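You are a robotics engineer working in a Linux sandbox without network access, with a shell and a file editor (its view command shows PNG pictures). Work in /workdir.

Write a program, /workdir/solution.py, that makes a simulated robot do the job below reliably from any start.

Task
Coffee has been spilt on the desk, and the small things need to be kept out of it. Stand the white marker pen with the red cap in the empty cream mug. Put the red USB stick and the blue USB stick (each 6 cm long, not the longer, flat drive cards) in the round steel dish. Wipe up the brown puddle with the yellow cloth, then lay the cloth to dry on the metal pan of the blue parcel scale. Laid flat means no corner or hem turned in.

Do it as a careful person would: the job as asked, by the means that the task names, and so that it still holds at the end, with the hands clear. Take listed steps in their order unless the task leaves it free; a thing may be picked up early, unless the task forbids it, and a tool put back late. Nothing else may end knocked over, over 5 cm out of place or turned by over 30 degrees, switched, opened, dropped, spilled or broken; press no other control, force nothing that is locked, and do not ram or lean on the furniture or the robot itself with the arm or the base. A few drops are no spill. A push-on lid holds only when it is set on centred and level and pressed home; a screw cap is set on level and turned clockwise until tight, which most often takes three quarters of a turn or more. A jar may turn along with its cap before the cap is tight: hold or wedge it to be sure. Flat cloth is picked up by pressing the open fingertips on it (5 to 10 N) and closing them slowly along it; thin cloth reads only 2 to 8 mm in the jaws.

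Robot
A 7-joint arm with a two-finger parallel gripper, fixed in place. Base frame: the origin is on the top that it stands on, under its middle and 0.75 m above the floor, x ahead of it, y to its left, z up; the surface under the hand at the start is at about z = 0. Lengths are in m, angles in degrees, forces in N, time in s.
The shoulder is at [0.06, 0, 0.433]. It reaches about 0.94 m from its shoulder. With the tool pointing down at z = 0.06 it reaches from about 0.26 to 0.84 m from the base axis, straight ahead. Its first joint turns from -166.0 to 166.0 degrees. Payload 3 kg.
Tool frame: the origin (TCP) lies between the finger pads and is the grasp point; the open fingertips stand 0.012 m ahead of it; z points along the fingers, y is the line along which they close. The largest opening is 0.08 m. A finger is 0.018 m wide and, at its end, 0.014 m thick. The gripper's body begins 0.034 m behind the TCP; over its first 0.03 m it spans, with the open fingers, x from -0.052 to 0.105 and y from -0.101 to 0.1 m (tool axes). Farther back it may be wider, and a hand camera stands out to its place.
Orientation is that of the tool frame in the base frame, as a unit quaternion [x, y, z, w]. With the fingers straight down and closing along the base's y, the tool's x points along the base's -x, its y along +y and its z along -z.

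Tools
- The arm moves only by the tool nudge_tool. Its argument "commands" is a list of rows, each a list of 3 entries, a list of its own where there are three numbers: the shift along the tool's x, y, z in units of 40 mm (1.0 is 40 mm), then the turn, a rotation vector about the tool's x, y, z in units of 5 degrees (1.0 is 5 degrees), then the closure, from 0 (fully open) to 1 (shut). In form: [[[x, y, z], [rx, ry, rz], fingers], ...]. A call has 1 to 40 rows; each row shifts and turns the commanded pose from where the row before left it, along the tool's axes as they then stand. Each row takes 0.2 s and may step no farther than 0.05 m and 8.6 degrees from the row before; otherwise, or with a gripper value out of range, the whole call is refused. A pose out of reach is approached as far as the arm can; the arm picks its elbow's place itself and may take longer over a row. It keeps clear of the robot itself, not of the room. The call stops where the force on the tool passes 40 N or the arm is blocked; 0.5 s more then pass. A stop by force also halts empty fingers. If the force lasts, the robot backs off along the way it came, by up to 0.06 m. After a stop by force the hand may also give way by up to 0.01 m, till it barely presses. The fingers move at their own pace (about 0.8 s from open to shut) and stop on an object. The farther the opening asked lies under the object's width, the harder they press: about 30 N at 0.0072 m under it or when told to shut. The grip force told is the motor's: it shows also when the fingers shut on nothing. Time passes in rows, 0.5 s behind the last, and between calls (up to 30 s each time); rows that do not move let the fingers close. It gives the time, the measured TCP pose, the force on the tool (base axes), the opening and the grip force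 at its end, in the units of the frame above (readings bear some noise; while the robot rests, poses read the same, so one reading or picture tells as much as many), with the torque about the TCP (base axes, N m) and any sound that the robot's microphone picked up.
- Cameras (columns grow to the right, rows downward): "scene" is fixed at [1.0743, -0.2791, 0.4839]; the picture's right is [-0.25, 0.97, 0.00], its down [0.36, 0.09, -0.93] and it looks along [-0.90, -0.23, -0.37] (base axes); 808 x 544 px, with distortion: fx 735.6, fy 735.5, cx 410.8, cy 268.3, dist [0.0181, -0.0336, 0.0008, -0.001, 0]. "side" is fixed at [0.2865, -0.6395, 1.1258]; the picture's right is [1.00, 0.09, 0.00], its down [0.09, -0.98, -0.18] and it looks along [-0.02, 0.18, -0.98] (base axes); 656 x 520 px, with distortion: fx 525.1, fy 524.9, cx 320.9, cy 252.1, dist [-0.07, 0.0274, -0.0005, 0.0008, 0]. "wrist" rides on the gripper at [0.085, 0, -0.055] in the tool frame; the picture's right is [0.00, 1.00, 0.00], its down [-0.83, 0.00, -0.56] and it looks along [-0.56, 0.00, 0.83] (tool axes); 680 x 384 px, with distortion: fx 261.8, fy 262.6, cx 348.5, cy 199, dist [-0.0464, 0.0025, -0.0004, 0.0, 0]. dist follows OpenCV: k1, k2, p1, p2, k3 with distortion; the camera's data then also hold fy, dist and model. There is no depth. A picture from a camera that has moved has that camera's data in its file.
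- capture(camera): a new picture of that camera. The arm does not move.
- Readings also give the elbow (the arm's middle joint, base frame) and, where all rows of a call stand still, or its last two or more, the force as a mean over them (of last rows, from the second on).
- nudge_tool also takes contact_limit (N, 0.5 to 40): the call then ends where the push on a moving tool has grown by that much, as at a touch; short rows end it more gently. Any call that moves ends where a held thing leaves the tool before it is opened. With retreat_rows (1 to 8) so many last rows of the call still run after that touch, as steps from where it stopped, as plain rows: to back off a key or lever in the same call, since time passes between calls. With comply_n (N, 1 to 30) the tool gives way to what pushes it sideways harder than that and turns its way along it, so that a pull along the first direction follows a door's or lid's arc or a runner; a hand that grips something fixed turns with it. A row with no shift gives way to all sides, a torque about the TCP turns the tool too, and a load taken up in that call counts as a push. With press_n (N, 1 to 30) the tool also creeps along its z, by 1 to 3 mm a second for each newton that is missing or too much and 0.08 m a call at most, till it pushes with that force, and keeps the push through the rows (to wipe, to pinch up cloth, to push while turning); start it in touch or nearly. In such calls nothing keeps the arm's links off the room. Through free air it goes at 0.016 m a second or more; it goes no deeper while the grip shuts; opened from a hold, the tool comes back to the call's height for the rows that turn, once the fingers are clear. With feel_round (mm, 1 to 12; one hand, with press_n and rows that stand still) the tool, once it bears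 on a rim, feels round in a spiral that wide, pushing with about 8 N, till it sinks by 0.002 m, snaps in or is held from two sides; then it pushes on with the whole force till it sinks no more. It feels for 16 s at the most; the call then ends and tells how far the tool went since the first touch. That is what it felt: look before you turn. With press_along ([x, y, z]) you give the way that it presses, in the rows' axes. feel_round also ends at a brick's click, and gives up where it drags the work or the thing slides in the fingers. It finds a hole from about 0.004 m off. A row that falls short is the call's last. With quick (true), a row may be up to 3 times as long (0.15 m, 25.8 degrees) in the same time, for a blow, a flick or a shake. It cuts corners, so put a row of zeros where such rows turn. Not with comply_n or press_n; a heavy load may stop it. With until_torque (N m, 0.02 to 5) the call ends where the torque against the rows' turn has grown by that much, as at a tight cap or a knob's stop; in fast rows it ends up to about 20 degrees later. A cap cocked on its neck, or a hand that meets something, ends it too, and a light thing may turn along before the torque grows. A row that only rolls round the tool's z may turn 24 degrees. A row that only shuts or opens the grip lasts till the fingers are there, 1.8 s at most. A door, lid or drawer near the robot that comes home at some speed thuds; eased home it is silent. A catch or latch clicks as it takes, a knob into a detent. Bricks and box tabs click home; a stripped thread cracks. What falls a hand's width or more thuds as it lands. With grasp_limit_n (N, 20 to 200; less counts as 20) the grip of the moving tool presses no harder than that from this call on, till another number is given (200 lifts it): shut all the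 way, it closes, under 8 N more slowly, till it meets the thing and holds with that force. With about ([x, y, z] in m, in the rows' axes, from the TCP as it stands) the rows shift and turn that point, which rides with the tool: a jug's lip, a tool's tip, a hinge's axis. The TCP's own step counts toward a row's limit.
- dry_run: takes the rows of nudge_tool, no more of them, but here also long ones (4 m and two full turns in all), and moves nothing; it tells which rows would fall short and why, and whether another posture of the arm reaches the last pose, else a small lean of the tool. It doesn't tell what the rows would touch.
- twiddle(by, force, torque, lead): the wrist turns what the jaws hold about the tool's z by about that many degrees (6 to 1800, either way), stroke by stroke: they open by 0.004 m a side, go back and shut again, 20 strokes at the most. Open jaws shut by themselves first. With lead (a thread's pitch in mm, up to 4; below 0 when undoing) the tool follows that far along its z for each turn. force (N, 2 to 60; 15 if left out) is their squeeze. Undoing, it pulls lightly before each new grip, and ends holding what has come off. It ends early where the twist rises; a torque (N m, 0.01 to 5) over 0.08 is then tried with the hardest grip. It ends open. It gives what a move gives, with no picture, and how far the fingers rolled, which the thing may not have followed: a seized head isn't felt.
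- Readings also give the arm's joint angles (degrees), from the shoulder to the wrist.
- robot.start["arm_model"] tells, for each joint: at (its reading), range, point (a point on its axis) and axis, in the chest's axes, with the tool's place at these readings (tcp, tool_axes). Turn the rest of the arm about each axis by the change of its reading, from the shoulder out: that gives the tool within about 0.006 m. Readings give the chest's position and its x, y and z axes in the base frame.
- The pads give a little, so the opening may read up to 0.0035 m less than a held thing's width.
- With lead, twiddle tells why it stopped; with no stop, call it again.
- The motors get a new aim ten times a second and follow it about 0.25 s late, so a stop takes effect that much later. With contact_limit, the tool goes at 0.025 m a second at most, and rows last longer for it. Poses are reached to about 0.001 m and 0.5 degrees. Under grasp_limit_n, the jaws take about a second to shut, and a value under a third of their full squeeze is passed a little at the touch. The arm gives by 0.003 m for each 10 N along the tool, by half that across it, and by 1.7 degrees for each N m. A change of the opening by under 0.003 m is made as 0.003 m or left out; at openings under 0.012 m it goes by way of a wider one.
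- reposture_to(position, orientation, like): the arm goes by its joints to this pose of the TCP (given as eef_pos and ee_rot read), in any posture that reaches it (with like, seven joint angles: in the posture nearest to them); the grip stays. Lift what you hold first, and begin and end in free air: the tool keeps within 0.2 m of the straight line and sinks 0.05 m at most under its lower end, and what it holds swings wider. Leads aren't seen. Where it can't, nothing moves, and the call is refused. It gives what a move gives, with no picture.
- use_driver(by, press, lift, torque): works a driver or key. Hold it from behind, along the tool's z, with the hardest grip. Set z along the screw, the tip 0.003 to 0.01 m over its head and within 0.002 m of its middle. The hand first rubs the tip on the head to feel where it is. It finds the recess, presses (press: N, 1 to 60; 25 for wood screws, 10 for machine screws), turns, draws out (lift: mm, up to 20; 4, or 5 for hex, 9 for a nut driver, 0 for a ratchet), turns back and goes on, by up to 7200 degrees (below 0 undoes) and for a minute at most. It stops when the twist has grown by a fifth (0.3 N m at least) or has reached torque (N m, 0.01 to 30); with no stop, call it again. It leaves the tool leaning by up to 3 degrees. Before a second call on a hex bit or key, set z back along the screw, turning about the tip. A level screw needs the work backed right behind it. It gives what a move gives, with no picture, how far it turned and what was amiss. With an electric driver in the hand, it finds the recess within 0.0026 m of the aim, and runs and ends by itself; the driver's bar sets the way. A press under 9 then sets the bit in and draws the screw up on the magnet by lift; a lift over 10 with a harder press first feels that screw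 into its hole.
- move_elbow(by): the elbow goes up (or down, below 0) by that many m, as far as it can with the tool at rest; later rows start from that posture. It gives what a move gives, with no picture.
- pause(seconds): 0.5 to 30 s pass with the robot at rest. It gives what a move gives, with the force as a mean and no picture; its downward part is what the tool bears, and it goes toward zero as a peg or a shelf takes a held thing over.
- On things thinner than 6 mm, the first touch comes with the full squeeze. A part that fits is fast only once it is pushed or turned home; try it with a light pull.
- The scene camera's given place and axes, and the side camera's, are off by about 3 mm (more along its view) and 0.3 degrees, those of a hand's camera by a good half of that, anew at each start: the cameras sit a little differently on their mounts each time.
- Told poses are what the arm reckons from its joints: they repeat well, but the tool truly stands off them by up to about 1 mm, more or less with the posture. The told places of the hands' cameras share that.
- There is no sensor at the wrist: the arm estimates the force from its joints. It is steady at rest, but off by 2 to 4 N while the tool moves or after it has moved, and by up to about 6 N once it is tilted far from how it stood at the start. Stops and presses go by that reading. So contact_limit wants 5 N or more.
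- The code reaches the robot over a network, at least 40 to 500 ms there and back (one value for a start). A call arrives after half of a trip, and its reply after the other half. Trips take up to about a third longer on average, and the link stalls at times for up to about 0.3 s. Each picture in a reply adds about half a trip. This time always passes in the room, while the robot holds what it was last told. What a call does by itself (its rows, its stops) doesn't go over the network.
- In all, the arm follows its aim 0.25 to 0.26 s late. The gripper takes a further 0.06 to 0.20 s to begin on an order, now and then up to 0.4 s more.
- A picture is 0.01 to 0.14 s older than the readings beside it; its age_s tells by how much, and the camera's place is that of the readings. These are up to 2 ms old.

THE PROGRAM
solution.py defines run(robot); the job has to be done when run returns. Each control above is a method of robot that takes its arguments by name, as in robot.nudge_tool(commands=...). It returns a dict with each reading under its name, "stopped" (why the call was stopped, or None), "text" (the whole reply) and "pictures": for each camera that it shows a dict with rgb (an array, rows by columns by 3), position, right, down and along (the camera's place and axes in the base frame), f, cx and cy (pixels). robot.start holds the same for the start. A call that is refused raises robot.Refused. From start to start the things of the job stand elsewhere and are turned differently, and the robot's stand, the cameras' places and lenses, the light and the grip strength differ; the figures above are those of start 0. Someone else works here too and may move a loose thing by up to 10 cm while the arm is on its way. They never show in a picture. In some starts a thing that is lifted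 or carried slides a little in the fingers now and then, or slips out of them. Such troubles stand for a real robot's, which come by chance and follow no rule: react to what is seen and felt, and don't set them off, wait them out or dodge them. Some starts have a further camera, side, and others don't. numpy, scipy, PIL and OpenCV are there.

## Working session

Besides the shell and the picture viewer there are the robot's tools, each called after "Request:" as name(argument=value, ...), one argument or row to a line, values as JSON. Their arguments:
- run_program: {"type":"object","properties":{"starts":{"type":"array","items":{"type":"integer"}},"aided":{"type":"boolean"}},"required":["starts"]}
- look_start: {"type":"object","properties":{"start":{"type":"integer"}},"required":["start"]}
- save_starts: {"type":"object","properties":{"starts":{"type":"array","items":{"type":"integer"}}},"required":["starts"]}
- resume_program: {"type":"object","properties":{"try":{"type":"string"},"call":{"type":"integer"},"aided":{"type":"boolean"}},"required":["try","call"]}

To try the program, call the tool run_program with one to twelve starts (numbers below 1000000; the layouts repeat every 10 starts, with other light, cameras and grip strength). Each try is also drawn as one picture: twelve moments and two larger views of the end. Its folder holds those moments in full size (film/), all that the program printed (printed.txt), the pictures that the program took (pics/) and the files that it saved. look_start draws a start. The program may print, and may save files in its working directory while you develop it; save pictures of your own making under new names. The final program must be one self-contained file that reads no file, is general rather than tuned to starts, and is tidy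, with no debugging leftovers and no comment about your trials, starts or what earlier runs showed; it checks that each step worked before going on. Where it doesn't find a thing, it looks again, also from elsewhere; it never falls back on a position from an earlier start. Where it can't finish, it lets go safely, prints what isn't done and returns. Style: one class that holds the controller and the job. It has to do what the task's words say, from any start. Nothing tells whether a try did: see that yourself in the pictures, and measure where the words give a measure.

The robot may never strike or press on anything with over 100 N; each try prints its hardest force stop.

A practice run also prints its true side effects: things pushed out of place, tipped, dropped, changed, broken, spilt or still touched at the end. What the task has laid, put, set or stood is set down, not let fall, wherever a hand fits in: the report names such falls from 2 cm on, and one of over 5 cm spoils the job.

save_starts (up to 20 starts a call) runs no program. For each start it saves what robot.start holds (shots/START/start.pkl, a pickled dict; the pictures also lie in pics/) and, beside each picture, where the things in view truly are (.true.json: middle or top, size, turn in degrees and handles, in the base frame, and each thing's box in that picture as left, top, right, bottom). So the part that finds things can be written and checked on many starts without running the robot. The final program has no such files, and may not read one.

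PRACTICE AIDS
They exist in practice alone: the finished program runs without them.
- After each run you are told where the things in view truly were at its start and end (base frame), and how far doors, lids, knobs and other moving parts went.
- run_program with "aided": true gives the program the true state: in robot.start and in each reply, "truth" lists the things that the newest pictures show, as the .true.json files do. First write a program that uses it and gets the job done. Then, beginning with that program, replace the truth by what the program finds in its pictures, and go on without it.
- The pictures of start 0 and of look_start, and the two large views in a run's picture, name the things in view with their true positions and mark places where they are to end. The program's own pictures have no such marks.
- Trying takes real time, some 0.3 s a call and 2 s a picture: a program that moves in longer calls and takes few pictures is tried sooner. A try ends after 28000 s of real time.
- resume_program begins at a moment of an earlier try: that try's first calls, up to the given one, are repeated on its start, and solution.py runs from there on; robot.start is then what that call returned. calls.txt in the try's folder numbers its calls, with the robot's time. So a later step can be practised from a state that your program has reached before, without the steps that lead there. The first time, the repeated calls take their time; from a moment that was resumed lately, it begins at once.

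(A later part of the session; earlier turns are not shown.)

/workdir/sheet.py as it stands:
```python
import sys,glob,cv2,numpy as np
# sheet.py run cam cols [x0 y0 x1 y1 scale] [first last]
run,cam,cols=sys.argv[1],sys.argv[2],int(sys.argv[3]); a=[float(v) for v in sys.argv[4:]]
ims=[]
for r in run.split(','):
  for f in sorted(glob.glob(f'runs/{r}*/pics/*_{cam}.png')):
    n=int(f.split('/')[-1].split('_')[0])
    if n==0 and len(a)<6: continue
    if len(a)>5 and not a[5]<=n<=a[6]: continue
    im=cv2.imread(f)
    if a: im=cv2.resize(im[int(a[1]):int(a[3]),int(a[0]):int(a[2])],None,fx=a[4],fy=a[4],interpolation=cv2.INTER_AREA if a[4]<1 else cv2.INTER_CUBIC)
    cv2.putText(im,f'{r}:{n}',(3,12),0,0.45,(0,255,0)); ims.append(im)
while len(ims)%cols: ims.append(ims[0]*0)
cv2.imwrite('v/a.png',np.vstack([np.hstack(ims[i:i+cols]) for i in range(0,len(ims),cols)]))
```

Request:
run_program(
  starts=[0,1,2,3,4,5,6,7,18,9,10,11],
  aided=true,
)

```text
start 0: the program ran to its end; ended at 41 s after 45 calls; force stops 0; side effects: none; picture: runs/005_start0/film.png
truly, at the start (base frame, m): marker pen middle [0.156, -0.171, 0.009], turned -15.0 degrees; mug top [0.262, -0.445, 0.007], turned -135.0 degrees; usb stick middle [0.235, -0.576, 0.005], turned -125.0 degrees; dish top [0.156, -0.367, 0.014], turned -138.0 degrees; usb stick middle [0.115, -0.699, 0.005], turned -168.0 degrees; yellow microfibre cloth middle [0.456, -0.46, 0.003], its own corners [[0.57, -0.452, 0.003], [0.451, -0.35, 0.006], [0.346, -0.467, 0.003], [0.465, -0.569, 0.005]], 100% lying open; parcel scale pan top [0.317, -0.687, 0.032], turned 135.0 degrees; mug middle [0.249, -0.458, 0.048], turned -135.0 degrees; steel parts dish middle [0.156, -0.367, 0.021], turned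 -138.0 degrees; scale tare key middle [0.346, -0.57, 0.024], slid to -0.0 (shut 0.0, open 0.002); returned memory module middle [0.049, -0.311, 0.002], turned 149.0 degrees; parcel scale middle [0.332, -0.672, 0.011], turned 135.0 degrees; scale pan middle [0.316, -0.688, 0.03], slid to -0.0 (shut 0.0, open 0.004); spare memory module middle [-0.011, -0.279, 0.002], turned 116.0 degrees; spare heat sink middle [-0.014, -0.509, 0.016], turned 135.0 degrees
truly, at the end (base frame, m): marker pen middle [0.156, -0.171, 0.009], turned -15.0 degrees; mug top [0.262, -0.445, 0.007], turned -135.0 degrees; usb stick middle [0.235, -0.576, 0.005], turned -125.0 degrees; dish top [0.156, -0.367, 0.014], turned -138.0 degrees; usb stick middle [0.115, -0.699, 0.005], turned -168.0 degrees; yellow microfibre cloth middle [0.456, -0.46, 0.003], its own corners [[0.57, -0.452, 0.003], [0.451, -0.35, 0.006], [0.346, -0.467, 0.003], [0.465, -0.569, 0.005]], 100% lying open; parcel scale pan top [0.317, -0.687, 0.032], turned 135.0 degrees; scale pan middle [0.316, -0.688, 0.03], slid to -0.0 (shut 0.0, open 0.004); parcel scale middle [0.332, -0.672, 0.011], turned 135.0 degrees; scale tare key middle [0.346, -0.57, 0.024], slid to -0.0 (shut 0.0, open 0.002); mug middle [0.249, -0.458, 0.048], turned -135.0 degrees; bud pot lid middle [0.202, -0.937, 0.081], turned 135.0 degrees; cotton bud middle [0.212, -0.923, 0.04], turned -38.0 degrees; cotton bud middle [0.199, -0.92, 0.04], turned 7.0 degrees; cotton bud middle [0.219, -0.935, 0.04], turned -83.0 degrees; cotton bud middle [0.188, -0.926, 0.04], turned 52.0 degrees
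truly, parts that move: scale tare key slides from 0 (shut) to 2 (open) mm: -0 at the start, -0 to -0 on the way, -0 at the end; scale pan slides from 0 (shut) to 4 (open) mm: -0 at the start, -0 to -0 on the way, -0 at the end; spray head slides from 0 (shut) to 5 (open) mm: 0 at the start, 0 to 0 on the way, 0 at the end

start 1: the program ran to its end; ended at 39 s after 45 calls; force stops 0; side effects: none; picture: runs/005_start1/film.png
truly, at the start (base frame, m): marker pen middle [0.274, 0.112, 0.009], turned 3.0 degrees; mug top [0.542, -0.151, 0.007], turned 165.0 degrees; usb stick middle [0.499, -0.253, 0.005], turned 152.0 degrees; dish top [0.37, -0.21, 0.014], turned 180.0 degrees; usb stick middle [0.552, -0.404, 0.005], turned 13.0 degrees; yellow microfibre cloth middle [0.648, -0.004, 0.003], its own corners [[0.723, 0.083, 0.003], [0.566, 0.071, 0.006], [0.575, -0.086, 0.003], [0.732, -0.074, 0.005]], 100% lying open; parcel scale pan top [0.71, -0.262, 0.032], turned 180.0 degrees; rescue disc middle [0.22, -0.47, 0.063], turned 180.0 degrees; paste pot lid middle [0.22, -0.36, 0.023], turned 180.0 degrees; spare heat sink middle [0.35, -0.37, 0.016], turned 180.0 degrees; spray head middle [0.47, -0.51, 0.124], slid to 0.0 (shut 0.0, open 0.005); thermal paste pot middle [0.22, -0.36, 0.012], turned 180.0 degrees; backup disc middle [0.22, -0.498, 0.063], turned 180.0 degrees; steel parts dish middle [0.37, -0.21, 0.021], turned 180.0 degrees; drivers disc middle [0.22, -0.526, 0.063], turned 180.0 degrees; returned memory module middle [0.255, -0.185, 0.002], turned -166.0 degrees
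truly, at the end (base frame, m): marker pen middle [0.274, 0.112, 0.009], turned 3.0 degrees; mug top [0.542, -0.151, 0.007], turned 165.0 degrees; usb stick middle [0.499, -0.253, 0.005], turned 152.0 degrees; dish top [0.37, -0.21, 0.014], turned 180.0 degrees; usb stick middle [0.552, -0.404, 0.005], turned 13.0 degrees; yellow microfibre cloth middle [0.648, -0.004, 0.003], its own corners [[0.723, 0.083, 0.003], [0.566, 0.071, 0.006], [0.575, -0.086, 0.003], [0.732, -0.074, 0.005]], 100% lying open; parcel scale pan top [0.71, -0.262, 0.032], turned 180.0 degrees; scale pan middle [0.71, -0.263, 0.03], slid to -0.0 (shut 0.0, open 0.004); parcel scale middle [0.71, -0.24, 0.011], turned 180.0 degrees; scale tare key middle [0.648, -0.158, 0.024], slid to -0.0 (shut 0.0, open 0.002); mug middle [0.525, -0.147, 0.048], turned 165.0 degrees; bud pot lid middle [0.805, -0.52, 0.081], turned 180.0 degrees; cotton bud middle [0.803, -0.503, 0.04], turned 7.0 degrees; cotton bud middle [0.791, -0.51, 0.04], turned 52.0 degrees; cotton bud middle [0.816, -0.507, 0.04], turned -38.0 degrees; cotton bud middle [0.788, -0.522, 0.04], turned 97.0 degrees
truly, parts that move: spray head slides from 0 (shut) to 5 (open) mm: 0 at the start, 0 to 0 on the way, 0 at the end; scale tare key slides from 0 (shut) to 2 (open) mm: -0 at the start, -0 to -0 on the way, -0 at the end; scale pan slides from 0 (shut) to 4 (open) mm: -0 at the start, -0 to -0 on the way, -0 at the end

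start 2: the program ran to its end; ended at 34 s after 45 calls; force stops 0; side effects: none; picture: runs/005_start2/film.png
truly, at the start (base frame, m): marker pen middle [0.25, 0.299, 0.009], turned -33.0 degrees; mug top [0.41, 0.226, 0.007], turned -45.0 degrees; usb stick middle [0.27, 0.157, 0.005], turned -156.0 degrees; dish top [0.375, 0.078, 0.014], turned -135.0 degrees; usb stick middle [0.556, 0.009, 0.005], turned -2.0 degrees; yellow microfibre cloth middle [0.425, 0.42, 0.003], its own corners [[0.417, 0.535, 0.003], [0.314, 0.415, 0.006], [0.431, 0.311, 0.003], [0.534, 0.43, 0.005]], 100% lying open; parcel scale pan top [0.652, 0.282, 0.032], turned -135.0 degrees; spare heat sink middle [0.474, -0.049, 0.016], turned -135.0 degrees; paste pot lid middle [0.375, -0.134, 0.023], turned -135.0 degrees; steel parts dish middle [0.375, 0.078, 0.021], turned -135.0 degrees; rescue disc middle [0.452, -0.212, 0.063], turned -135.0 degrees; thermal paste pot middle [0.375, -0.134, 0.012], turned -135.0 degrees; spray head middle [0.658, -0.064, 0.124], slid to 0.0 (shut 0.0, open 0.005); backup disc middle [0.472, -0.232, 0.063], turned -135.0 degrees; returned memory module middle [0.276, 0.014, 0.002], turned -121.0 degrees; blue microfibre cloth middle [0.53, -0.152, 0.603], its own corners [[0.533, -0.074, 0.603], [0.458, -0.148, 0.606], [0.526, -0.227, 0.603], [0.601, -0.154, 0.604]], 100% lying open
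truly, at the end (base frame, m): marker pen middle [0.25, 0.299, 0.009], turned -33.0 degrees; mug top [0.41, 0.226, 0.007], turned -45.0 degrees; usb stick middle [0.27, 0.157, 0.005], turned -156.0 degrees; dish top [0.375, 0.078, 0.014], turned -135.0 degrees; usb stick middle [0.556, 0.009, 0.005], turned -2.0 degrees; yellow microfibre cloth middle [0.425, 0.42, 0.003], its own corners [[0.417, 0.535, 0.003], [0.314, 0.415, 0.006], [0.431, 0.311, 0.003], [0.534, 0.43, 0.005]], 100% lying open; parcel scale pan top [0.652, 0.282, 0.032], turned -135.0 degrees; scale pan middle [0.652, 0.281, 0.03], slid to -0.0 (shut 0.0, open 0.004); parcel scale middle [0.636, 0.297, 0.011], turned -135.0 degrees; scale tare key middle [0.535, 0.311, 0.024], slid to -0.0 (shut 0.0, open 0.002); mug middle [0.423, 0.214, 0.048], turned -45.0 degrees; bud pot lid middle [0.902, 0.166, 0.081], turned -135.0 degrees; cotton bud middle [0.888, 0.177, 0.04], turned 52.0 degrees; cotton bud middle [0.884, 0.164, 0.04], turned 97.0 degrees; cotton bud middle [0.9, 0.184, 0.04], turned 7.0 degrees; cotton bud middle [0.891, 0.153, 0.04], turned 142.0 degrees
truly, parts that move: spray head slides from 0 (shut) to 5 (open) mm: 0 at the start, 0 to 0 on the way, 0 at the end; scale tare key slides from 0 (shut) to 2 (open) mm: -0 at the start, -0 to -0 on the way, -0 at the end; scale pan slides from 0 (shut) to 4 (open) mm: -0 at the start, -0 to -0 on the way, -0 at the end; top pedestal drawer slides from 0 (shut) to 455 (open) mm: 0 at the start, 0 to 0 on the way, 0 at the end

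start 3: the program ran to its end; ended at 36 s after 45 calls; force stops 0; side effects: none; picture: runs/005_start3/film.png
truly, at the start (base frame, m): marker pen middle [0.198, 0.267, 0.009], turned -111.0 degrees; mug top [0.389, 0.211, 0.007], turned -146.0 degrees; usb stick middle [0.595, 0.235, 0.005], turned 157.0 degrees; dish top [0.484, 0.091, 0.014], turned 45.0 degrees; usb stick middle [0.657, 0.12, 0.005], turned -89.0 degrees; yellow microfibre cloth middle [0.496, 0.42, 0.003], its own corners [[0.488, 0.535, 0.003], [0.385, 0.415, 0.006], [0.502, 0.311, 0.003], [0.605, 0.43, 0.005]], 100% lying open; parcel scale pan top [0.723, 0.281, 0.032], turned -135.0 degrees; paste pot lid middle [0.445, -0.134, 0.023], turned -135.0 degrees; rescue disc middle [0.523, -0.212, 0.063], turned -135.0 degrees; thermal paste pot middle [0.445, -0.134, 0.012], turned -135.0 degrees; backup disc middle [0.543, -0.232, 0.063], turned -135.0 degrees; spare memory module middle [0.315, -0.046, 0.002], turned -154.0 degrees; returned memory module middle [0.346, 0.014, 0.002], turned -121.0 degrees; spare heat sink middle [0.544, -0.049, 0.016], turned -135.0 degrees; drivers disc middle [0.563, -0.251, 0.063], turned -135.0 degrees; test key middle [0.278, -0.25, 0.036], slid to -0.0 (shut 0.0, open 0.002)
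truly, at the end (base frame, m): marker pen middle [0.198, 0.267, 0.009], turned -111.0 degrees; mug top [0.389, 0.211, 0.007], turned -146.0 degrees; usb stick middle [0.595, 0.235, 0.005], turned 157.0 degrees; dish top [0.484, 0.091, 0.014], turned 45.0 degrees; usb stick middle [0.657, 0.12, 0.005], turned -89.0 degrees; yellow microfibre cloth middle [0.496, 0.42, 0.003], its own corners [[0.488, 0.535, 0.003], [0.385, 0.415, 0.006], [0.502, 0.311, 0.003], [0.605, 0.43, 0.005]], 100% lying open; parcel scale pan top [0.723, 0.281, 0.032], turned -135.0 degrees; scale pan middle [0.723, 0.281, 0.03], slid to -0.0 (shut 0.0, open 0.004); parcel scale middle [0.707, 0.297, 0.011], turned -135.0 degrees; scale tare key middle [0.605, 0.311, 0.024], slid to -0.0 (shut 0.0, open 0.002); bud pot lid middle [0.972, 0.166, 0.081], turned -135.0 degrees; cotton bud middle [0.959, 0.177, 0.04], turned 52.0 degrees; cotton bud middle [0.955, 0.164, 0.04], turned 97.0 degrees; cotton bud middle [0.97, 0.183, 0.04], turned 7.0 degrees; cotton bud middle [0.962, 0.153, 0.04], turned 142.0 degrees; cotton bud pot middle [0.972, 0.166, 0.041], turned -135.0 degrees
truly, parts that move: test key slides from 0 (shut) to 2 (open) mm: -0 at the start, -0 to -0 on the way, -0 at the end; scale tare key slides from 0 (shut) to 2 (open) mm: -0 at the start, -0 to -0 on the way, -0 at the end; scale pan slides from 0 (shut) to 4 (open) mm: -0 at the start, -0 to -0 on the way, -0 at the end; spray head slides from 0 (shut) to 5 (open) mm: 0 at the start, 0 to 0 on the way, 0 at the end

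start 4: the program ran to its end; ended at 41 s after 45 calls; force stops 0; side effects: none; picture: runs/005_start4/film.png
truly, at the start (base frame, m): marker pen middle [0.264, 0.051, 0.009], turned 5.0 degrees; mug top [0.48, 0.089, 0.007], turned 157.0 degrees; usb stick middle [0.492, -0.216, 0.005], turned -140.0 degrees; dish top [0.37, -0.21, 0.014], turned 180.0 degrees; usb stick middle [0.725, -0.416, 0.005], turned -104.0 degrees; yellow microfibre cloth middle [0.648, -0.004, 0.003], its own corners [[0.723, 0.083, 0.003], [0.566, 0.071, 0.006], [0.575, -0.086, 0.003], [0.732, -0.074, 0.005]], 100% lying open; parcel scale pan top [0.71, -0.262, 0.032], turned 180.0 degrees; mug middle [0.464, 0.096, 0.048], turned 157.0 degrees; scale tare key middle [0.648, -0.158, 0.024], slid to -0.0 (shut 0.0, open 0.002); steel parts dish middle [0.37, -0.21, 0.021], turned 180.0 degrees; returned memory module middle [0.255, -0.185, 0.002], turned -166.0 degrees; parcel scale middle [0.71, -0.24, 0.011], turned 180.0 degrees; scale pan middle [0.71, -0.263, 0.03], slid to -0.0 (shut 0.0, open 0.004); spare memory module middle [0.19, -0.205, 0.002], turned 161.0 degrees
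truly, at the end (base frame, m): marker pen middle [0.264, 0.051, 0.009], turned 5.0 degrees; mug top [0.48, 0.089, 0.007], turned 157.0 degrees; usb stick middle [0.492, -0.216, 0.005], turned -140.0 degrees; dish top [0.37, -0.21, 0.014], turned 180.0 degrees; usb stick middle [0.725, -0.416, 0.005], turned -104.0 degrees; yellow microfibre cloth middle [0.648, -0.004, 0.003], its own corners [[0.723, 0.083, 0.003], [0.566, 0.071, 0.006], [0.575, -0.086, 0.003], [0.732, -0.074, 0.005]], 100% lying open; parcel scale pan top [0.71, -0.262, 0.032], turned 180.0 degrees; scale pan middle [0.71, -0.263, 0.03], slid to -0.0 (shut 0.0, open 0.004); parcel scale middle [0.71, -0.24, 0.011], turned 180.0 degrees; scale tare key middle [0.648, -0.158, 0.024], slid to -0.0 (shut 0.0, open 0.002); bud pot lid middle [0.805, -0.52, 0.081], turned 180.0 degrees; cotton bud pot middle [0.805, -0.52, 0.041], turned 180.0 degrees; spray head middle [0.47, -0.51, 0.124], slid to 0.0 (shut 0.0, open 0.005); screen cleaner middle [0.47, -0.51, 0.056], turned 180.0 degrees; steel parts dish middle [0.37, -0.21, 0.021], turned 180.0 degrees; spare heat sink middle [0.35, -0.37, 0.016], turned 180.0 degrees
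truly, parts that move: scale tare key slides from 0 (shut) to 2 (open) mm: -0 at the start, -0 to -0 on the way, -0 at the end; scale pan slides from 0 (shut) to 4 (open) mm: -0 at the start, -0 to -0 on the way, -0 at the end; spray head slides from 0 (shut) to 5 (open) mm: 0 at the start, 0 to 0 on the way, 0 at the end

start 5: the program ran to its end; ended at 35 s after 45 calls; force stops 0; side effects: none; picture: runs/005_start5/film.png
truly, at the start (base frame, m): marker pen middle [0.266, 0.177, 0.009], turned -171.0 degrees; mug top [0.514, 0.121, 0.007], turned -45.0 degrees; usb stick middle [0.366, 0.156, 0.005], turned -141.0 degrees; dish top [0.41, 0.043, 0.014], turned -135.0 degrees; usb stick middle [0.724, -0.006, 0.005], turned -111.0 degrees; yellow microfibre cloth middle [0.46, 0.385, 0.003], its own corners [[0.452, 0.499, 0.003], [0.35, 0.38, 0.006], [0.467, 0.276, 0.003], [0.569, 0.395, 0.005]], 100% lying open; parcel scale pan top [0.687, 0.246, 0.032], turned -135.0 degrees; mug middle [0.527, 0.108, 0.048], turned -45.0 degrees; steel parts dish middle [0.41, 0.043, 0.021], turned -135.0 degrees; scale tare key middle [0.57, 0.276, 0.024], slid to -0.0 (shut 0.0, open 0.002); spray head middle [0.693, -0.099, 0.124], slid to 0.0 (shut 0.0, open 0.005); spare heat sink middle [0.509, -0.085, 0.016], turned -135.0 degrees; scale pan middle [0.688, 0.246, 0.03], slid to -0.0 (shut 0.0, open 0.004); returned memory module middle [0.311, -0.021, 0.002], turned -121.0 degrees; parcel scale middle [0.672, 0.262, 0.011], turned -135.0 degrees; screen cleaner middle [0.693, -0.099, 0.056], turned -135.0 degrees
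truly, at the end (base frame, m): marker pen middle [0.266, 0.177, 0.009], turned -171.0 degrees; mug top [0.514, 0.121, 0.007], turned -45.0 degrees; usb stick middle [0.366, 0.156, 0.005], turned -141.0 degrees; dish top [0.41, 0.043, 0.014], turned -135.0 degrees; usb stick middle [0.724, -0.006, 0.005], turned -111.0 degrees; yellow microfibre cloth middle [0.46, 0.385, 0.003], its own corners [[0.452, 0.499, 0.003], [0.35, 0.38, 0.006], [0.467, 0.276, 0.003], [0.569, 0.395, 0.005]], 100% lying open; parcel scale pan top [0.687, 0.246, 0.032], turned -135.0 degrees; scale pan middle [0.688, 0.246, 0.03], slid to -0.0 (shut 0.0, open 0.004); parcel scale middle [0.672, 0.262, 0.011], turned -135.0 degrees; scale tare key middle [0.57, 0.276, 0.024], slid to -0.0 (shut 0.0, open 0.002); mug middle [0.527, 0.108, 0.048], turned -45.0 degrees; bud pot lid middle [0.937, 0.131, 0.081], turned -135.0 degrees; cotton bud middle [0.923, 0.142, 0.04], turned 52.0 degrees; cotton bud middle [0.92, 0.129, 0.04], turned 97.0 degrees; cotton bud middle [0.935, 0.148, 0.04], turned 7.0 degrees; cotton bud middle [0.926, 0.117, 0.04], turned 142.0 degrees
truly, parts that move: scale tare key slides from 0 (shut) to 2 (open) mm: -0 at the start, -0 to -0 on the way, -0 at the end; spray head slides from 0 (shut) to 5 (open) mm: 0 at the start, 0 to 0 on the way, 0 at the end; scale pan slides from 0 (shut) to 4 (open) mm: -0 at the start, -0 to -0 on the way, -0 at the end

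start 6: the program ran to its end; ended at 45 s after 45 calls; force stops 0; side effects: none; picture: runs/005_start6/film.png
truly, at the start (base frame, m): marker pen middle [0.209, 0.242, 0.009], turned 84.0 degrees; mug top [0.41, 0.226, 0.007], turned -45.0 degrees; usb stick middle [0.51, 0.131, 0.005], turned -87.0 degrees; dish top [0.375, 0.078, 0.014], turned -135.0 degrees; usb stick middle [0.716, 0.067, 0.005], turned 4.0 degrees; yellow microfibre cloth middle [0.425, 0.42, 0.003], its own corners [[0.417, 0.535, 0.003], [0.314, 0.415, 0.006], [0.431, 0.311, 0.003], [0.534, 0.43, 0.005]], 100% lying open; parcel scale pan top [0.652, 0.282, 0.032], turned -135.0 degrees; mug middle [0.423, 0.214, 0.048], turned -45.0 degrees; scale tare key middle [0.535, 0.311, 0.024], slid to -0.0 (shut 0.0, open 0.002)
truly, at the end (base frame, m): marker pen middle [0.209, 0.242, 0.009], turned 84.0 degrees; mug top [0.41, 0.226, 0.007], turned -45.0 degrees; usb stick middle [0.51, 0.131, 0.005], turned -87.0 degrees; dish top [0.375, 0.078, 0.014], turned -135.0 degrees; usb stick middle [0.716, 0.067, 0.005], turned 4.0 degrees; yellow microfibre cloth middle [0.425, 0.42, 0.003], its own corners [[0.417, 0.535, 0.003], [0.314, 0.415, 0.006], [0.431, 0.311, 0.003], [0.534, 0.43, 0.005]], 100% lying open; parcel scale pan top [0.652, 0.282, 0.032], turned -135.0 degrees; scale pan middle [0.652, 0.281, 0.03], slid to -0.0 (shut 0.0, open 0.004); parcel scale middle [0.636, 0.297, 0.011], turned -135.0 degrees; scale tare key middle [0.535, 0.311, 0.024], slid to -0.0 (shut 0.0, open 0.002); mug middle [0.423, 0.214, 0.048], turned -45.0 degrees; bud pot lid middle [0.902, 0.166, 0.081], turned -135.0 degrees; cotton bud middle [0.888, 0.177, 0.04],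 turned 52.0 degrees; cotton bud middle [0.884, 0.164, 0.04], turned 97.0 degrees; cotton bud middle [0.9, 0.184, 0.04], turned 7.0 degrees; cotton bud middle [0.891, 0.153, 0.04], turned 142.0 degrees
truly, parts that move: scale tare key slides from 0 (shut) to 2 (open) mm: -0 at the start, -0 to -0 on the way, -0 at the end; scale pan slides from 0 (shut) to 4 (open) mm: -0 at the start, -0 to -0 on the way, -0 at the end; spray head slides from 0 (shut) to 5 (open) mm: 0 at the start, 0 to 0 on the way, 0 at the end

start 7: the program ran to its end; ended at 37 s after 45 calls; force stops 0; side effects: none; picture: runs/005_start7/film.png
truly, at the start (base frame, m): marker pen middle [0.309, 0.302, 0.009], turned 129.0 degrees; mug top [0.467, 0.171, 0.007], turned -40.0 degrees; usb stick middle [0.56, 0.075, 0.005], turned 28.0 degrees; dish top [0.332, 0.106, 0.014], turned 134.0 degrees; usb stick middle [0.792, -0.032, 0.005], turned -98.0 degrees; yellow microfibre cloth middle [0.46, 0.385, 0.003], its own corners [[0.452, 0.499, 0.003], [0.35, 0.38, 0.006], [0.467, 0.276, 0.003], [0.569, 0.395, 0.005]], 100% lying open; parcel scale pan top [0.687, 0.246, 0.032], turned -135.0 degrees; paste pot lid middle [0.41, -0.17, 0.023], turned -135.0 degrees; spare heat sink middle [0.509, -0.085, 0.016], turned -135.0 degrees; rescue disc middle [0.488, -0.247, 0.063], turned -135.0 degrees; thermal paste pot middle [0.41, -0.17, 0.012], turned -135.0 degrees; returned memory module middle [0.311, -0.021, 0.002], turned -121.0 degrees; spray head middle [0.693, -0.099, 0.124], slid to 0.0 (shut 0.0, open 0.005); backup disc middle [0.508, -0.267, 0.063], turned -135.0 degrees; spare memory module middle [0.279, -0.081, 0.002], turned -154.0 degrees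; steel parts dish middle [0.332, 0.106, 0.021], turned 134.0 degrees
truly, at the end (base frame, m): marker pen middle [0.309, 0.302, 0.009], turned 129.0 degrees; mug top [0.467, 0.171, 0.007], turned -40.0 degrees; usb stick middle [0.56, 0.075, 0.005], turned 28.0 degrees; dish top [0.332, 0.106, 0.014], turned 134.0 degrees; usb stick middle [0.792, -0.032, 0.005], turned -98.0 degrees; yellow microfibre cloth middle [0.46, 0.385, 0.003], its own corners [[0.452, 0.499, 0.003], [0.35, 0.38, 0.006], [0.467, 0.276, 0.003], [0.569, 0.395, 0.005]], 100% lying open; parcel scale pan top [0.687, 0.246, 0.032], turned -135.0 degrees; scale pan middle [0.688, 0.246, 0.03], slid to -0.0 (shut 0.0, open 0.004); parcel scale middle [0.672, 0.262, 0.011], turned -135.0 degrees; scale tare key middle [0.57, 0.276, 0.024], slid to -0.0 (shut 0.0, open 0.002); mug middle [0.481, 0.159, 0.048], turned -40.0 degrees; bud pot lid middle [0.937, 0.131, 0.081], turned -135.0 degrees; cotton bud middle [0.923, 0.142, 0.04], turned 52.0 degrees; cotton bud middle [0.92, 0.129, 0.04], turned 97.0 degrees; cotton bud middle [0.935, 0.148, 0.04], turned 7.0 degrees; cotton bud middle [0.926, 0.117, 0.04], turned 142.0 degrees
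truly, parts that move: spray head slides from 0 (shut) to 5 (open) mm: 0 at the start, 0 to 0 on the way, 0 at the end; scale tare key slides from 0 (shut) to 2 (open) mm: -0 at the start, -0 to -0 on the way, -0 at the end; scale pan slides from 0 (shut) to 4 (open) mm: -0 at the start, -0 to -0 on the way, -0 at the end

start 18: the program ran to its end; ended at 38 s after 45 calls; force stops 0; side effects: none; picture: runs/005_start18/film.png
truly, at the start (base frame, m): marker pen middle [0.259, -0.093, 0.009], turned -93.0 degrees; mug top [0.45, -0.18, 0.007], turned -90.0 degrees; usb stick middle [0.513, -0.3, 0.005], turned 27.0 degrees; dish top [0.32, -0.26, 0.014], turned 180.0 degrees; usb stick middle [0.559, -0.541, 0.005], turned 47.0 degrees; yellow microfibre cloth middle [0.598, -0.054, 0.003], its own corners [[0.673, 0.033, 0.003], [0.516, 0.021, 0.006], [0.525, -0.136, 0.003], [0.682, -0.124, 0.005]], 100% lying open; parcel scale pan top [0.66, -0.312, 0.032], turned 180.0 degrees; paste pot lid middle [0.17, -0.41, 0.023], turned 180.0 degrees; blue microfibre cloth middle [0.267, -0.532, 0.603], its own corners [[0.324, -0.479, 0.603], [0.219, -0.479, 0.606], [0.211, -0.583, 0.603], [0.316, -0.583, 0.604]], 100% lying open; rescue disc middle [0.17, -0.52, 0.063], turned 180.0 degrees; thermal paste pot middle [0.17, -0.41, 0.012], turned 180.0 degrees; backup disc middle [0.17, -0.548, 0.063], turned 180.0 degrees; spare memory module middle [0.14, -0.255, 0.002], turned 161.0 degrees; spare heat sink middle [0.3, -0.42, 0.016], turned 180.0 degrees; drivers disc middle [0.17, -0.576, 0.063], turned 180.0 degrees; returned memory module middle [0.205, -0.235, 0.002], turned -166.0 degrees
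truly, at the end (base frame, m): marker pen middle [0.259, -0.093, 0.009], turned -93.0 degrees; mug top [0.45, -0.18, 0.007], turned -90.0 degrees; usb stick middle [0.513, -0.3, 0.005], turned 27.0 degrees; dish top [0.32, -0.26, 0.014], turned 180.0 degrees; usb stick middle [0.559, -0.541, 0.005], turned 47.0 degrees; yellow microfibre cloth middle [0.598, -0.054, 0.003], its own corners [[0.673, 0.033, 0.003], [0.516, 0.021, 0.006], [0.525, -0.136, 0.003], [0.682, -0.124, 0.005]], 100% lying open; parcel scale pan top [0.66, -0.312, 0.032], turned 180.0 degrees; scale pan middle [0.66, -0.313, 0.03], slid to -0.0 (shut 0.0, open 0.004); parcel scale middle [0.66, -0.29, 0.011], turned 180.0 degrees; scale tare key middle [0.598, -0.208, 0.024], slid to -0.0 (shut 0.0, open 0.002); mug middle [0.45, -0.198, 0.048], turned -90.0 degrees; bud pot lid middle [0.755, -0.57, 0.081], turned 180.0 degrees; cotton bud middle [0.753, -0.553, 0.04], turned 7.0 degrees; cotton bud middle [0.741, -0.56, 0.04], turned 52.0 degrees; cotton bud middle [0.766, -0.557, 0.04], turned -38.0 degrees; cotton bud middle [0.738, -0.572, 0.04], turned 97.0 degrees
truly, parts that move: scale tare key slides from 0 (shut) to 2 (open) mm: -0 at the start, -0 to -0 on the way, -0 at the end; scale pan slides from 0 (shut) to 4 (open) mm: -0 at the start, -0 to -0 on the way, -0 at the end; spray head slides from 0 (shut) to 5 (open) mm: 0 at the start, 0 to 0 on the way, 0 at the end

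start 9: the program ran to its end; ended at 56 s after 45 calls; force stops 0; side effects: none; picture: runs/005_start9/film.png
truly, at the start (base frame, m): marker pen middle [0.344, -0.023, 0.009], turned 107.0 degrees; mug top [0.514, -0.239, 0.007], turned -171.0 degrees; usb stick middle [0.443, -0.386, 0.005], turned 46.0 degrees; dish top [0.32, -0.26, 0.014], turned 180.0 degrees; usb stick middle [0.545, -0.577, 0.005], turned -69.0 degrees; yellow microfibre cloth middle [0.598, -0.053, 0.003], its own corners [[0.673, 0.033, 0.003], [0.516, 0.021, 0.006], [0.525, -0.135, 0.003], [0.682, -0.124, 0.005]], 100% lying open; parcel scale pan top [0.66, -0.312, 0.032], turned 180.0 degrees; spray head middle [0.42, -0.56, 0.124], slid to 0.0 (shut 0.0, open 0.005); mug middle [0.496, -0.242, 0.048], turned -171.0 degrees; paper note middle [0.605, -0.483, 0.601], its own corners [[0.638, -0.44, 0.6], [0.562, -0.45, 0.6], [0.573, -0.526, 0.6], [0.648, -0.515, 0.6]], 100% lying open; blue microfibre cloth middle [0.267, -0.532, 0.603], its own corners [[0.324, -0.479, 0.603], [0.219, -0.479, 0.606], [0.211, -0.583, 0.603], [0.316, -0.583, 0.604]], 100% lying open; steel parts dish middle [0.32, -0.26, 0.021], turned 180.0 degrees; spare heat sink middle [0.3, -0.42, 0.016], turned -180.0 degrees; screen cleaner middle [0.42, -0.56, 0.056], turned -180.0 degrees; scale tare key middle [0.598, -0.208, 0.024], slid to -0.0 (shut 0.0, open 0.002); pen pot middle [0.31, -0.57, 0.049], turned -180.0 degrees
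truly, at the end (base frame, m): marker pen middle [0.344, -0.023, 0.009], turned 107.0 degrees; mug top [0.514, -0.239, 0.007], turned -171.0 degrees; usb stick middle [0.443, -0.386, 0.005], turned 46.0 degrees; usb stick middle [0.545, -0.577, 0.005], turned -69.0 degrees; yellow microfibre cloth middle [0.598, -0.053, 0.003], its own corners [[0.673, 0.033, 0.003], [0.516, 0.021, 0.006], [0.525, -0.135, 0.003], [0.682, -0.124, 0.005]], 100% lying open; parcel scale pan top [0.66, -0.312, 0.032], turned 180.0 degrees; scale pan middle [0.66, -0.312, 0.03], slid to -0.0 (shut 0.0, open 0.004); parcel scale middle [0.66, -0.29, 0.011], turned 180.0 degrees; scale tare key middle [0.598, -0.208, 0.024], slid to -0.0 (shut 0.0, open 0.002); mug middle [0.496, -0.242, 0.048], turned -171.0 degrees; bud pot lid middle [0.755, -0.57, 0.081], turned -180.0 degrees; cotton bud middle [0.753, -0.553, 0.04], turned 7.0 degrees; cotton bud middle [0.766, -0.556, 0.04], turned -38.0 degrees; cotton bud middle [0.738, -0.572, 0.04], turned 97.0 degrees; cotton bud pot middle [0.755, -0.57, 0.041], turned -180.0 degrees; cotton bud middle [0.772, -0.568, 0.04], turned -83.0 degrees
truly, parts that move: spray head slides from 0 (shut) to 5 (open) mm: 0 at the start, 0 to 0 on the way, 0 at the end; scale tare key slides from 0 (shut) to 2 (open) mm: -0 at the start, -0 to -0 on the way, -0 at the end; scale pan slides from 0 (shut) to 4 (open) mm: -0 at the start, -0 to -0 on the way, -0 at the end

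start 10: the program ran to its end; ended at 45 s after 45 calls; force stops 0; side effects: none; picture: runs/005_start10/film.png
truly, at the start (base frame, m): marker pen middle [0.156, -0.171, 0.009], turned -15.0 degrees; mug top [0.262, -0.445, 0.007], turned -135.0 degrees; usb stick middle [0.235, -0.576, 0.005], turned -125.0 degrees; dish top [0.156, -0.367, 0.014], turned -138.0 degrees; usb stick middle [0.115, -0.699, 0.005], turned -168.0 degrees; yellow microfibre cloth middle [0.456, -0.46, 0.003], its own corners [[0.57, -0.452, 0.003], [0.451, -0.35, 0.006], [0.346, -0.467, 0.003], [0.465, -0.569, 0.005]], 100% lying open; parcel scale pan top [0.317, -0.687, 0.032], turned 135.0 degrees; steel parts dish middle [0.156, -0.367, 0.021], turned -138.0 degrees; mug middle [0.249, -0.458, 0.048], turned -135.0 degrees; returned memory module middle [0.049, -0.311, 0.002], turned 149.0 degrees; spare memory module middle [-0.011, -0.279, 0.002], turned 116.0 degrees; spare heat sink middle [-0.014, -0.509, 0.016], turned 135.0 degrees; paste pot lid middle [-0.099, -0.41, 0.023], turned 135.0 degrees; thermal paste pot middle [-0.099, -0.41, 0.012], turned 135.0 degrees; scale tare key middle [0.346, -0.57, 0.024], slid to -0.0 (shut 0.0, open 0.002); spray head middle [-0.028, -0.693, 0.124], slid to 0.0 (shut 0.0, open 0.005)
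truly, at the end (base frame, m): marker pen middle [0.156, -0.171, 0.009], turned -15.0 degrees; mug top [0.262, -0.445, 0.007], turned -135.0 degrees; usb stick middle [0.235, -0.576, 0.005], turned -125.0 degrees; dish top [0.156, -0.367, 0.014], turned -138.0 degrees; usb stick middle [0.115, -0.699, 0.005], turned -168.0 degrees; yellow microfibre cloth middle [0.456, -0.46, 0.003], its own corners [[0.57, -0.452, 0.003], [0.451, -0.35, 0.006], [0.346, -0.467, 0.003], [0.465, -0.569, 0.005]], 100% lying open; parcel scale pan top [0.317, -0.687, 0.032], turned 135.0 degrees; scale pan middle [0.316, -0.688, 0.03], slid to -0.0 (shut 0.0, open 0.004); parcel scale middle [0.332, -0.672, 0.011], turned 135.0 degrees; scale tare key middle [0.346, -0.57, 0.024], slid to -0.0 (shut 0.0, open 0.002); mug middle [0.249, -0.458, 0.048], turned -135.0 degrees; bud pot lid middle [0.202, -0.937, 0.081], turned 135.0 degrees; cotton bud middle [0.212, -0.923, 0.04], turned -38.0 degrees; cotton bud middle [0.199, -0.92, 0.04], turned 7.0 degrees; cotton bud middle [0.219, -0.935, 0.04], turned -83.0 degrees; cotton bud middle [0.188, -0.926, 0.04], turned 52.0 degrees
truly, parts that move: scale tare key slides from 0 (shut) to 2 (open) mm: -0 at the start, -0 to -0 on the way, -0 at the end; spray head slides from 0 (shut) to 5 (open) mm: 0 at the start, 0 to 0 on the way, 0 at the end; scale pan slides from 0 (shut) to 4 (open) mm: -0 at the start, -0 to -0 on the way, -0 at the end

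start 11: the program ran to its end; ended at 55 s after 45 calls; force stops 0; side effects: none; picture: runs/005_start11/film.png
truly, at the start (base frame, m): marker pen middle [0.274, 0.112, 0.009], turned 3.0 degrees; mug top [0.542, -0.151, 0.007], turned 165.0 degrees; usb stick middle [0.499, -0.253, 0.005], turned 152.0 degrees; dish top [0.37, -0.21, 0.014], turned 180.0 degrees; usb stick middle [0.552, -0.404, 0.005], turned 13.0 degrees; yellow microfibre cloth middle [0.648, -0.004, 0.003], its own corners [[0.723, 0.083, 0.003], [0.566, 0.071, 0.006], [0.575, -0.086, 0.003], [0.732, -0.074, 0.005]], 100% lying open; parcel scale pan top [0.71, -0.262, 0.032], turned 180.0 degrees; paste pot lid middle [0.22, -0.36, 0.023], turned 180.0 degrees; rescue disc middle [0.22, -0.47, 0.063], turned 180.0 degrees; thermal paste pot middle [0.22, -0.36, 0.012], turned 180.0 degrees; spare memory module middle [0.19, -0.205, 0.002], turned 161.0 degrees; test key middle [0.02, -0.323, 0.036], slid to -0.0 (shut 0.0, open 0.002); backup disc middle [0.22, -0.498, 0.063], turned 180.0 degrees; memory tester middle [0.05, -0.35, 0.02], turned 180.0 degrees; paste spreader middle [0.07, -0.225, 0.004], turned 164.0 degrees; drawer tray middle [0.07, -0.478, 0.618], turned 180.0 degrees
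truly, at the end (base frame, m): marker pen middle [0.274, 0.112, 0.009], turned 3.0 degrees; mug top [0.542, -0.151, 0.007], turned 165.0 degrees; usb stick middle [0.499, -0.253, 0.005], turned 152.0 degrees; dish top [0.37, -0.21, 0.014], turned 180.0 degrees; usb stick middle [0.552, -0.404, 0.005], turned 13.0 degrees; yellow microfibre cloth middle [0.648, -0.004, 0.003], its own corners [[0.723, 0.083, 0.003], [0.566, 0.071, 0.006], [0.575, -0.086, 0.003], [0.732, -0.074, 0.005]], 100% lying open; parcel scale pan top [0.71, -0.262, 0.032], turned 180.0 degrees; scale pan middle [0.71, -0.263, 0.03], slid to -0.0 (shut 0.0, open 0.004); parcel scale middle [0.71, -0.24, 0.011], turned 180.0 degrees; scale tare key middle [0.648, -0.158, 0.024], slid to -0.0 (shut 0.0, open 0.002); mug middle [0.525, -0.147, 0.048], turned 165.0 degrees; bud pot lid middle [0.805, -0.52, 0.081], turned 180.0 degrees; cotton bud middle [0.803, -0.503, 0.04], turned 7.0 degrees; cotton bud middle [0.791, -0.51, 0.04], turned 52.0 degrees; cotton bud middle [0.816, -0.507, 0.04], turned -38.0 degrees; cotton bud middle [0.788, -0.522, 0.04], turned 97.0 degrees
truly, parts that move: test key slides from 0 (shut) to 2 (open) mm: -0 at the start, -0 to -0 on the way, -0 at the end; scale tare key slides from 0 (shut) to 2 (open) mm: -0 at the start, -0 to -0 on the way, -0 at the end; scale pan slides from 0 (shut) to 4 (open) mm: -0 at the start, -0 to -0 on the way, -0 at the end; spray head slides from 0 (shut) to 5 (open) mm: 0 at the start, 0 to 0 on the way, 0 at the end
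```

```bash
cd /workdir; grep -L xxx runs/005*/log.txt | wc -l; grep "stop st" runs/005*/log.txt | cut -c1-250; python3 sheet.py 005_start9 wrist 4 0 0 680 384 0.6; ls runs/005_start9/pics | grep png | tr '\n' ' '
```

```text
12
000_scene.png 000_side.png 000_wrist.png 003_wrist.png 006_wrist.png 008_wrist.png 011_wrist.png 013_wrist.png 015_wrist.png 018_wrist.png 020_wrist.png 022_wrist.png 025_wrist.png 027_wrist.png 029_wrist.png 032_wrist.png 034_wrist.png 036_wrist.png 039_wrist.png 041_wrist.png 044_wrist.png 046_wrist.png 049_wrist.png 051_wrist.png 054_wrist.png 
```

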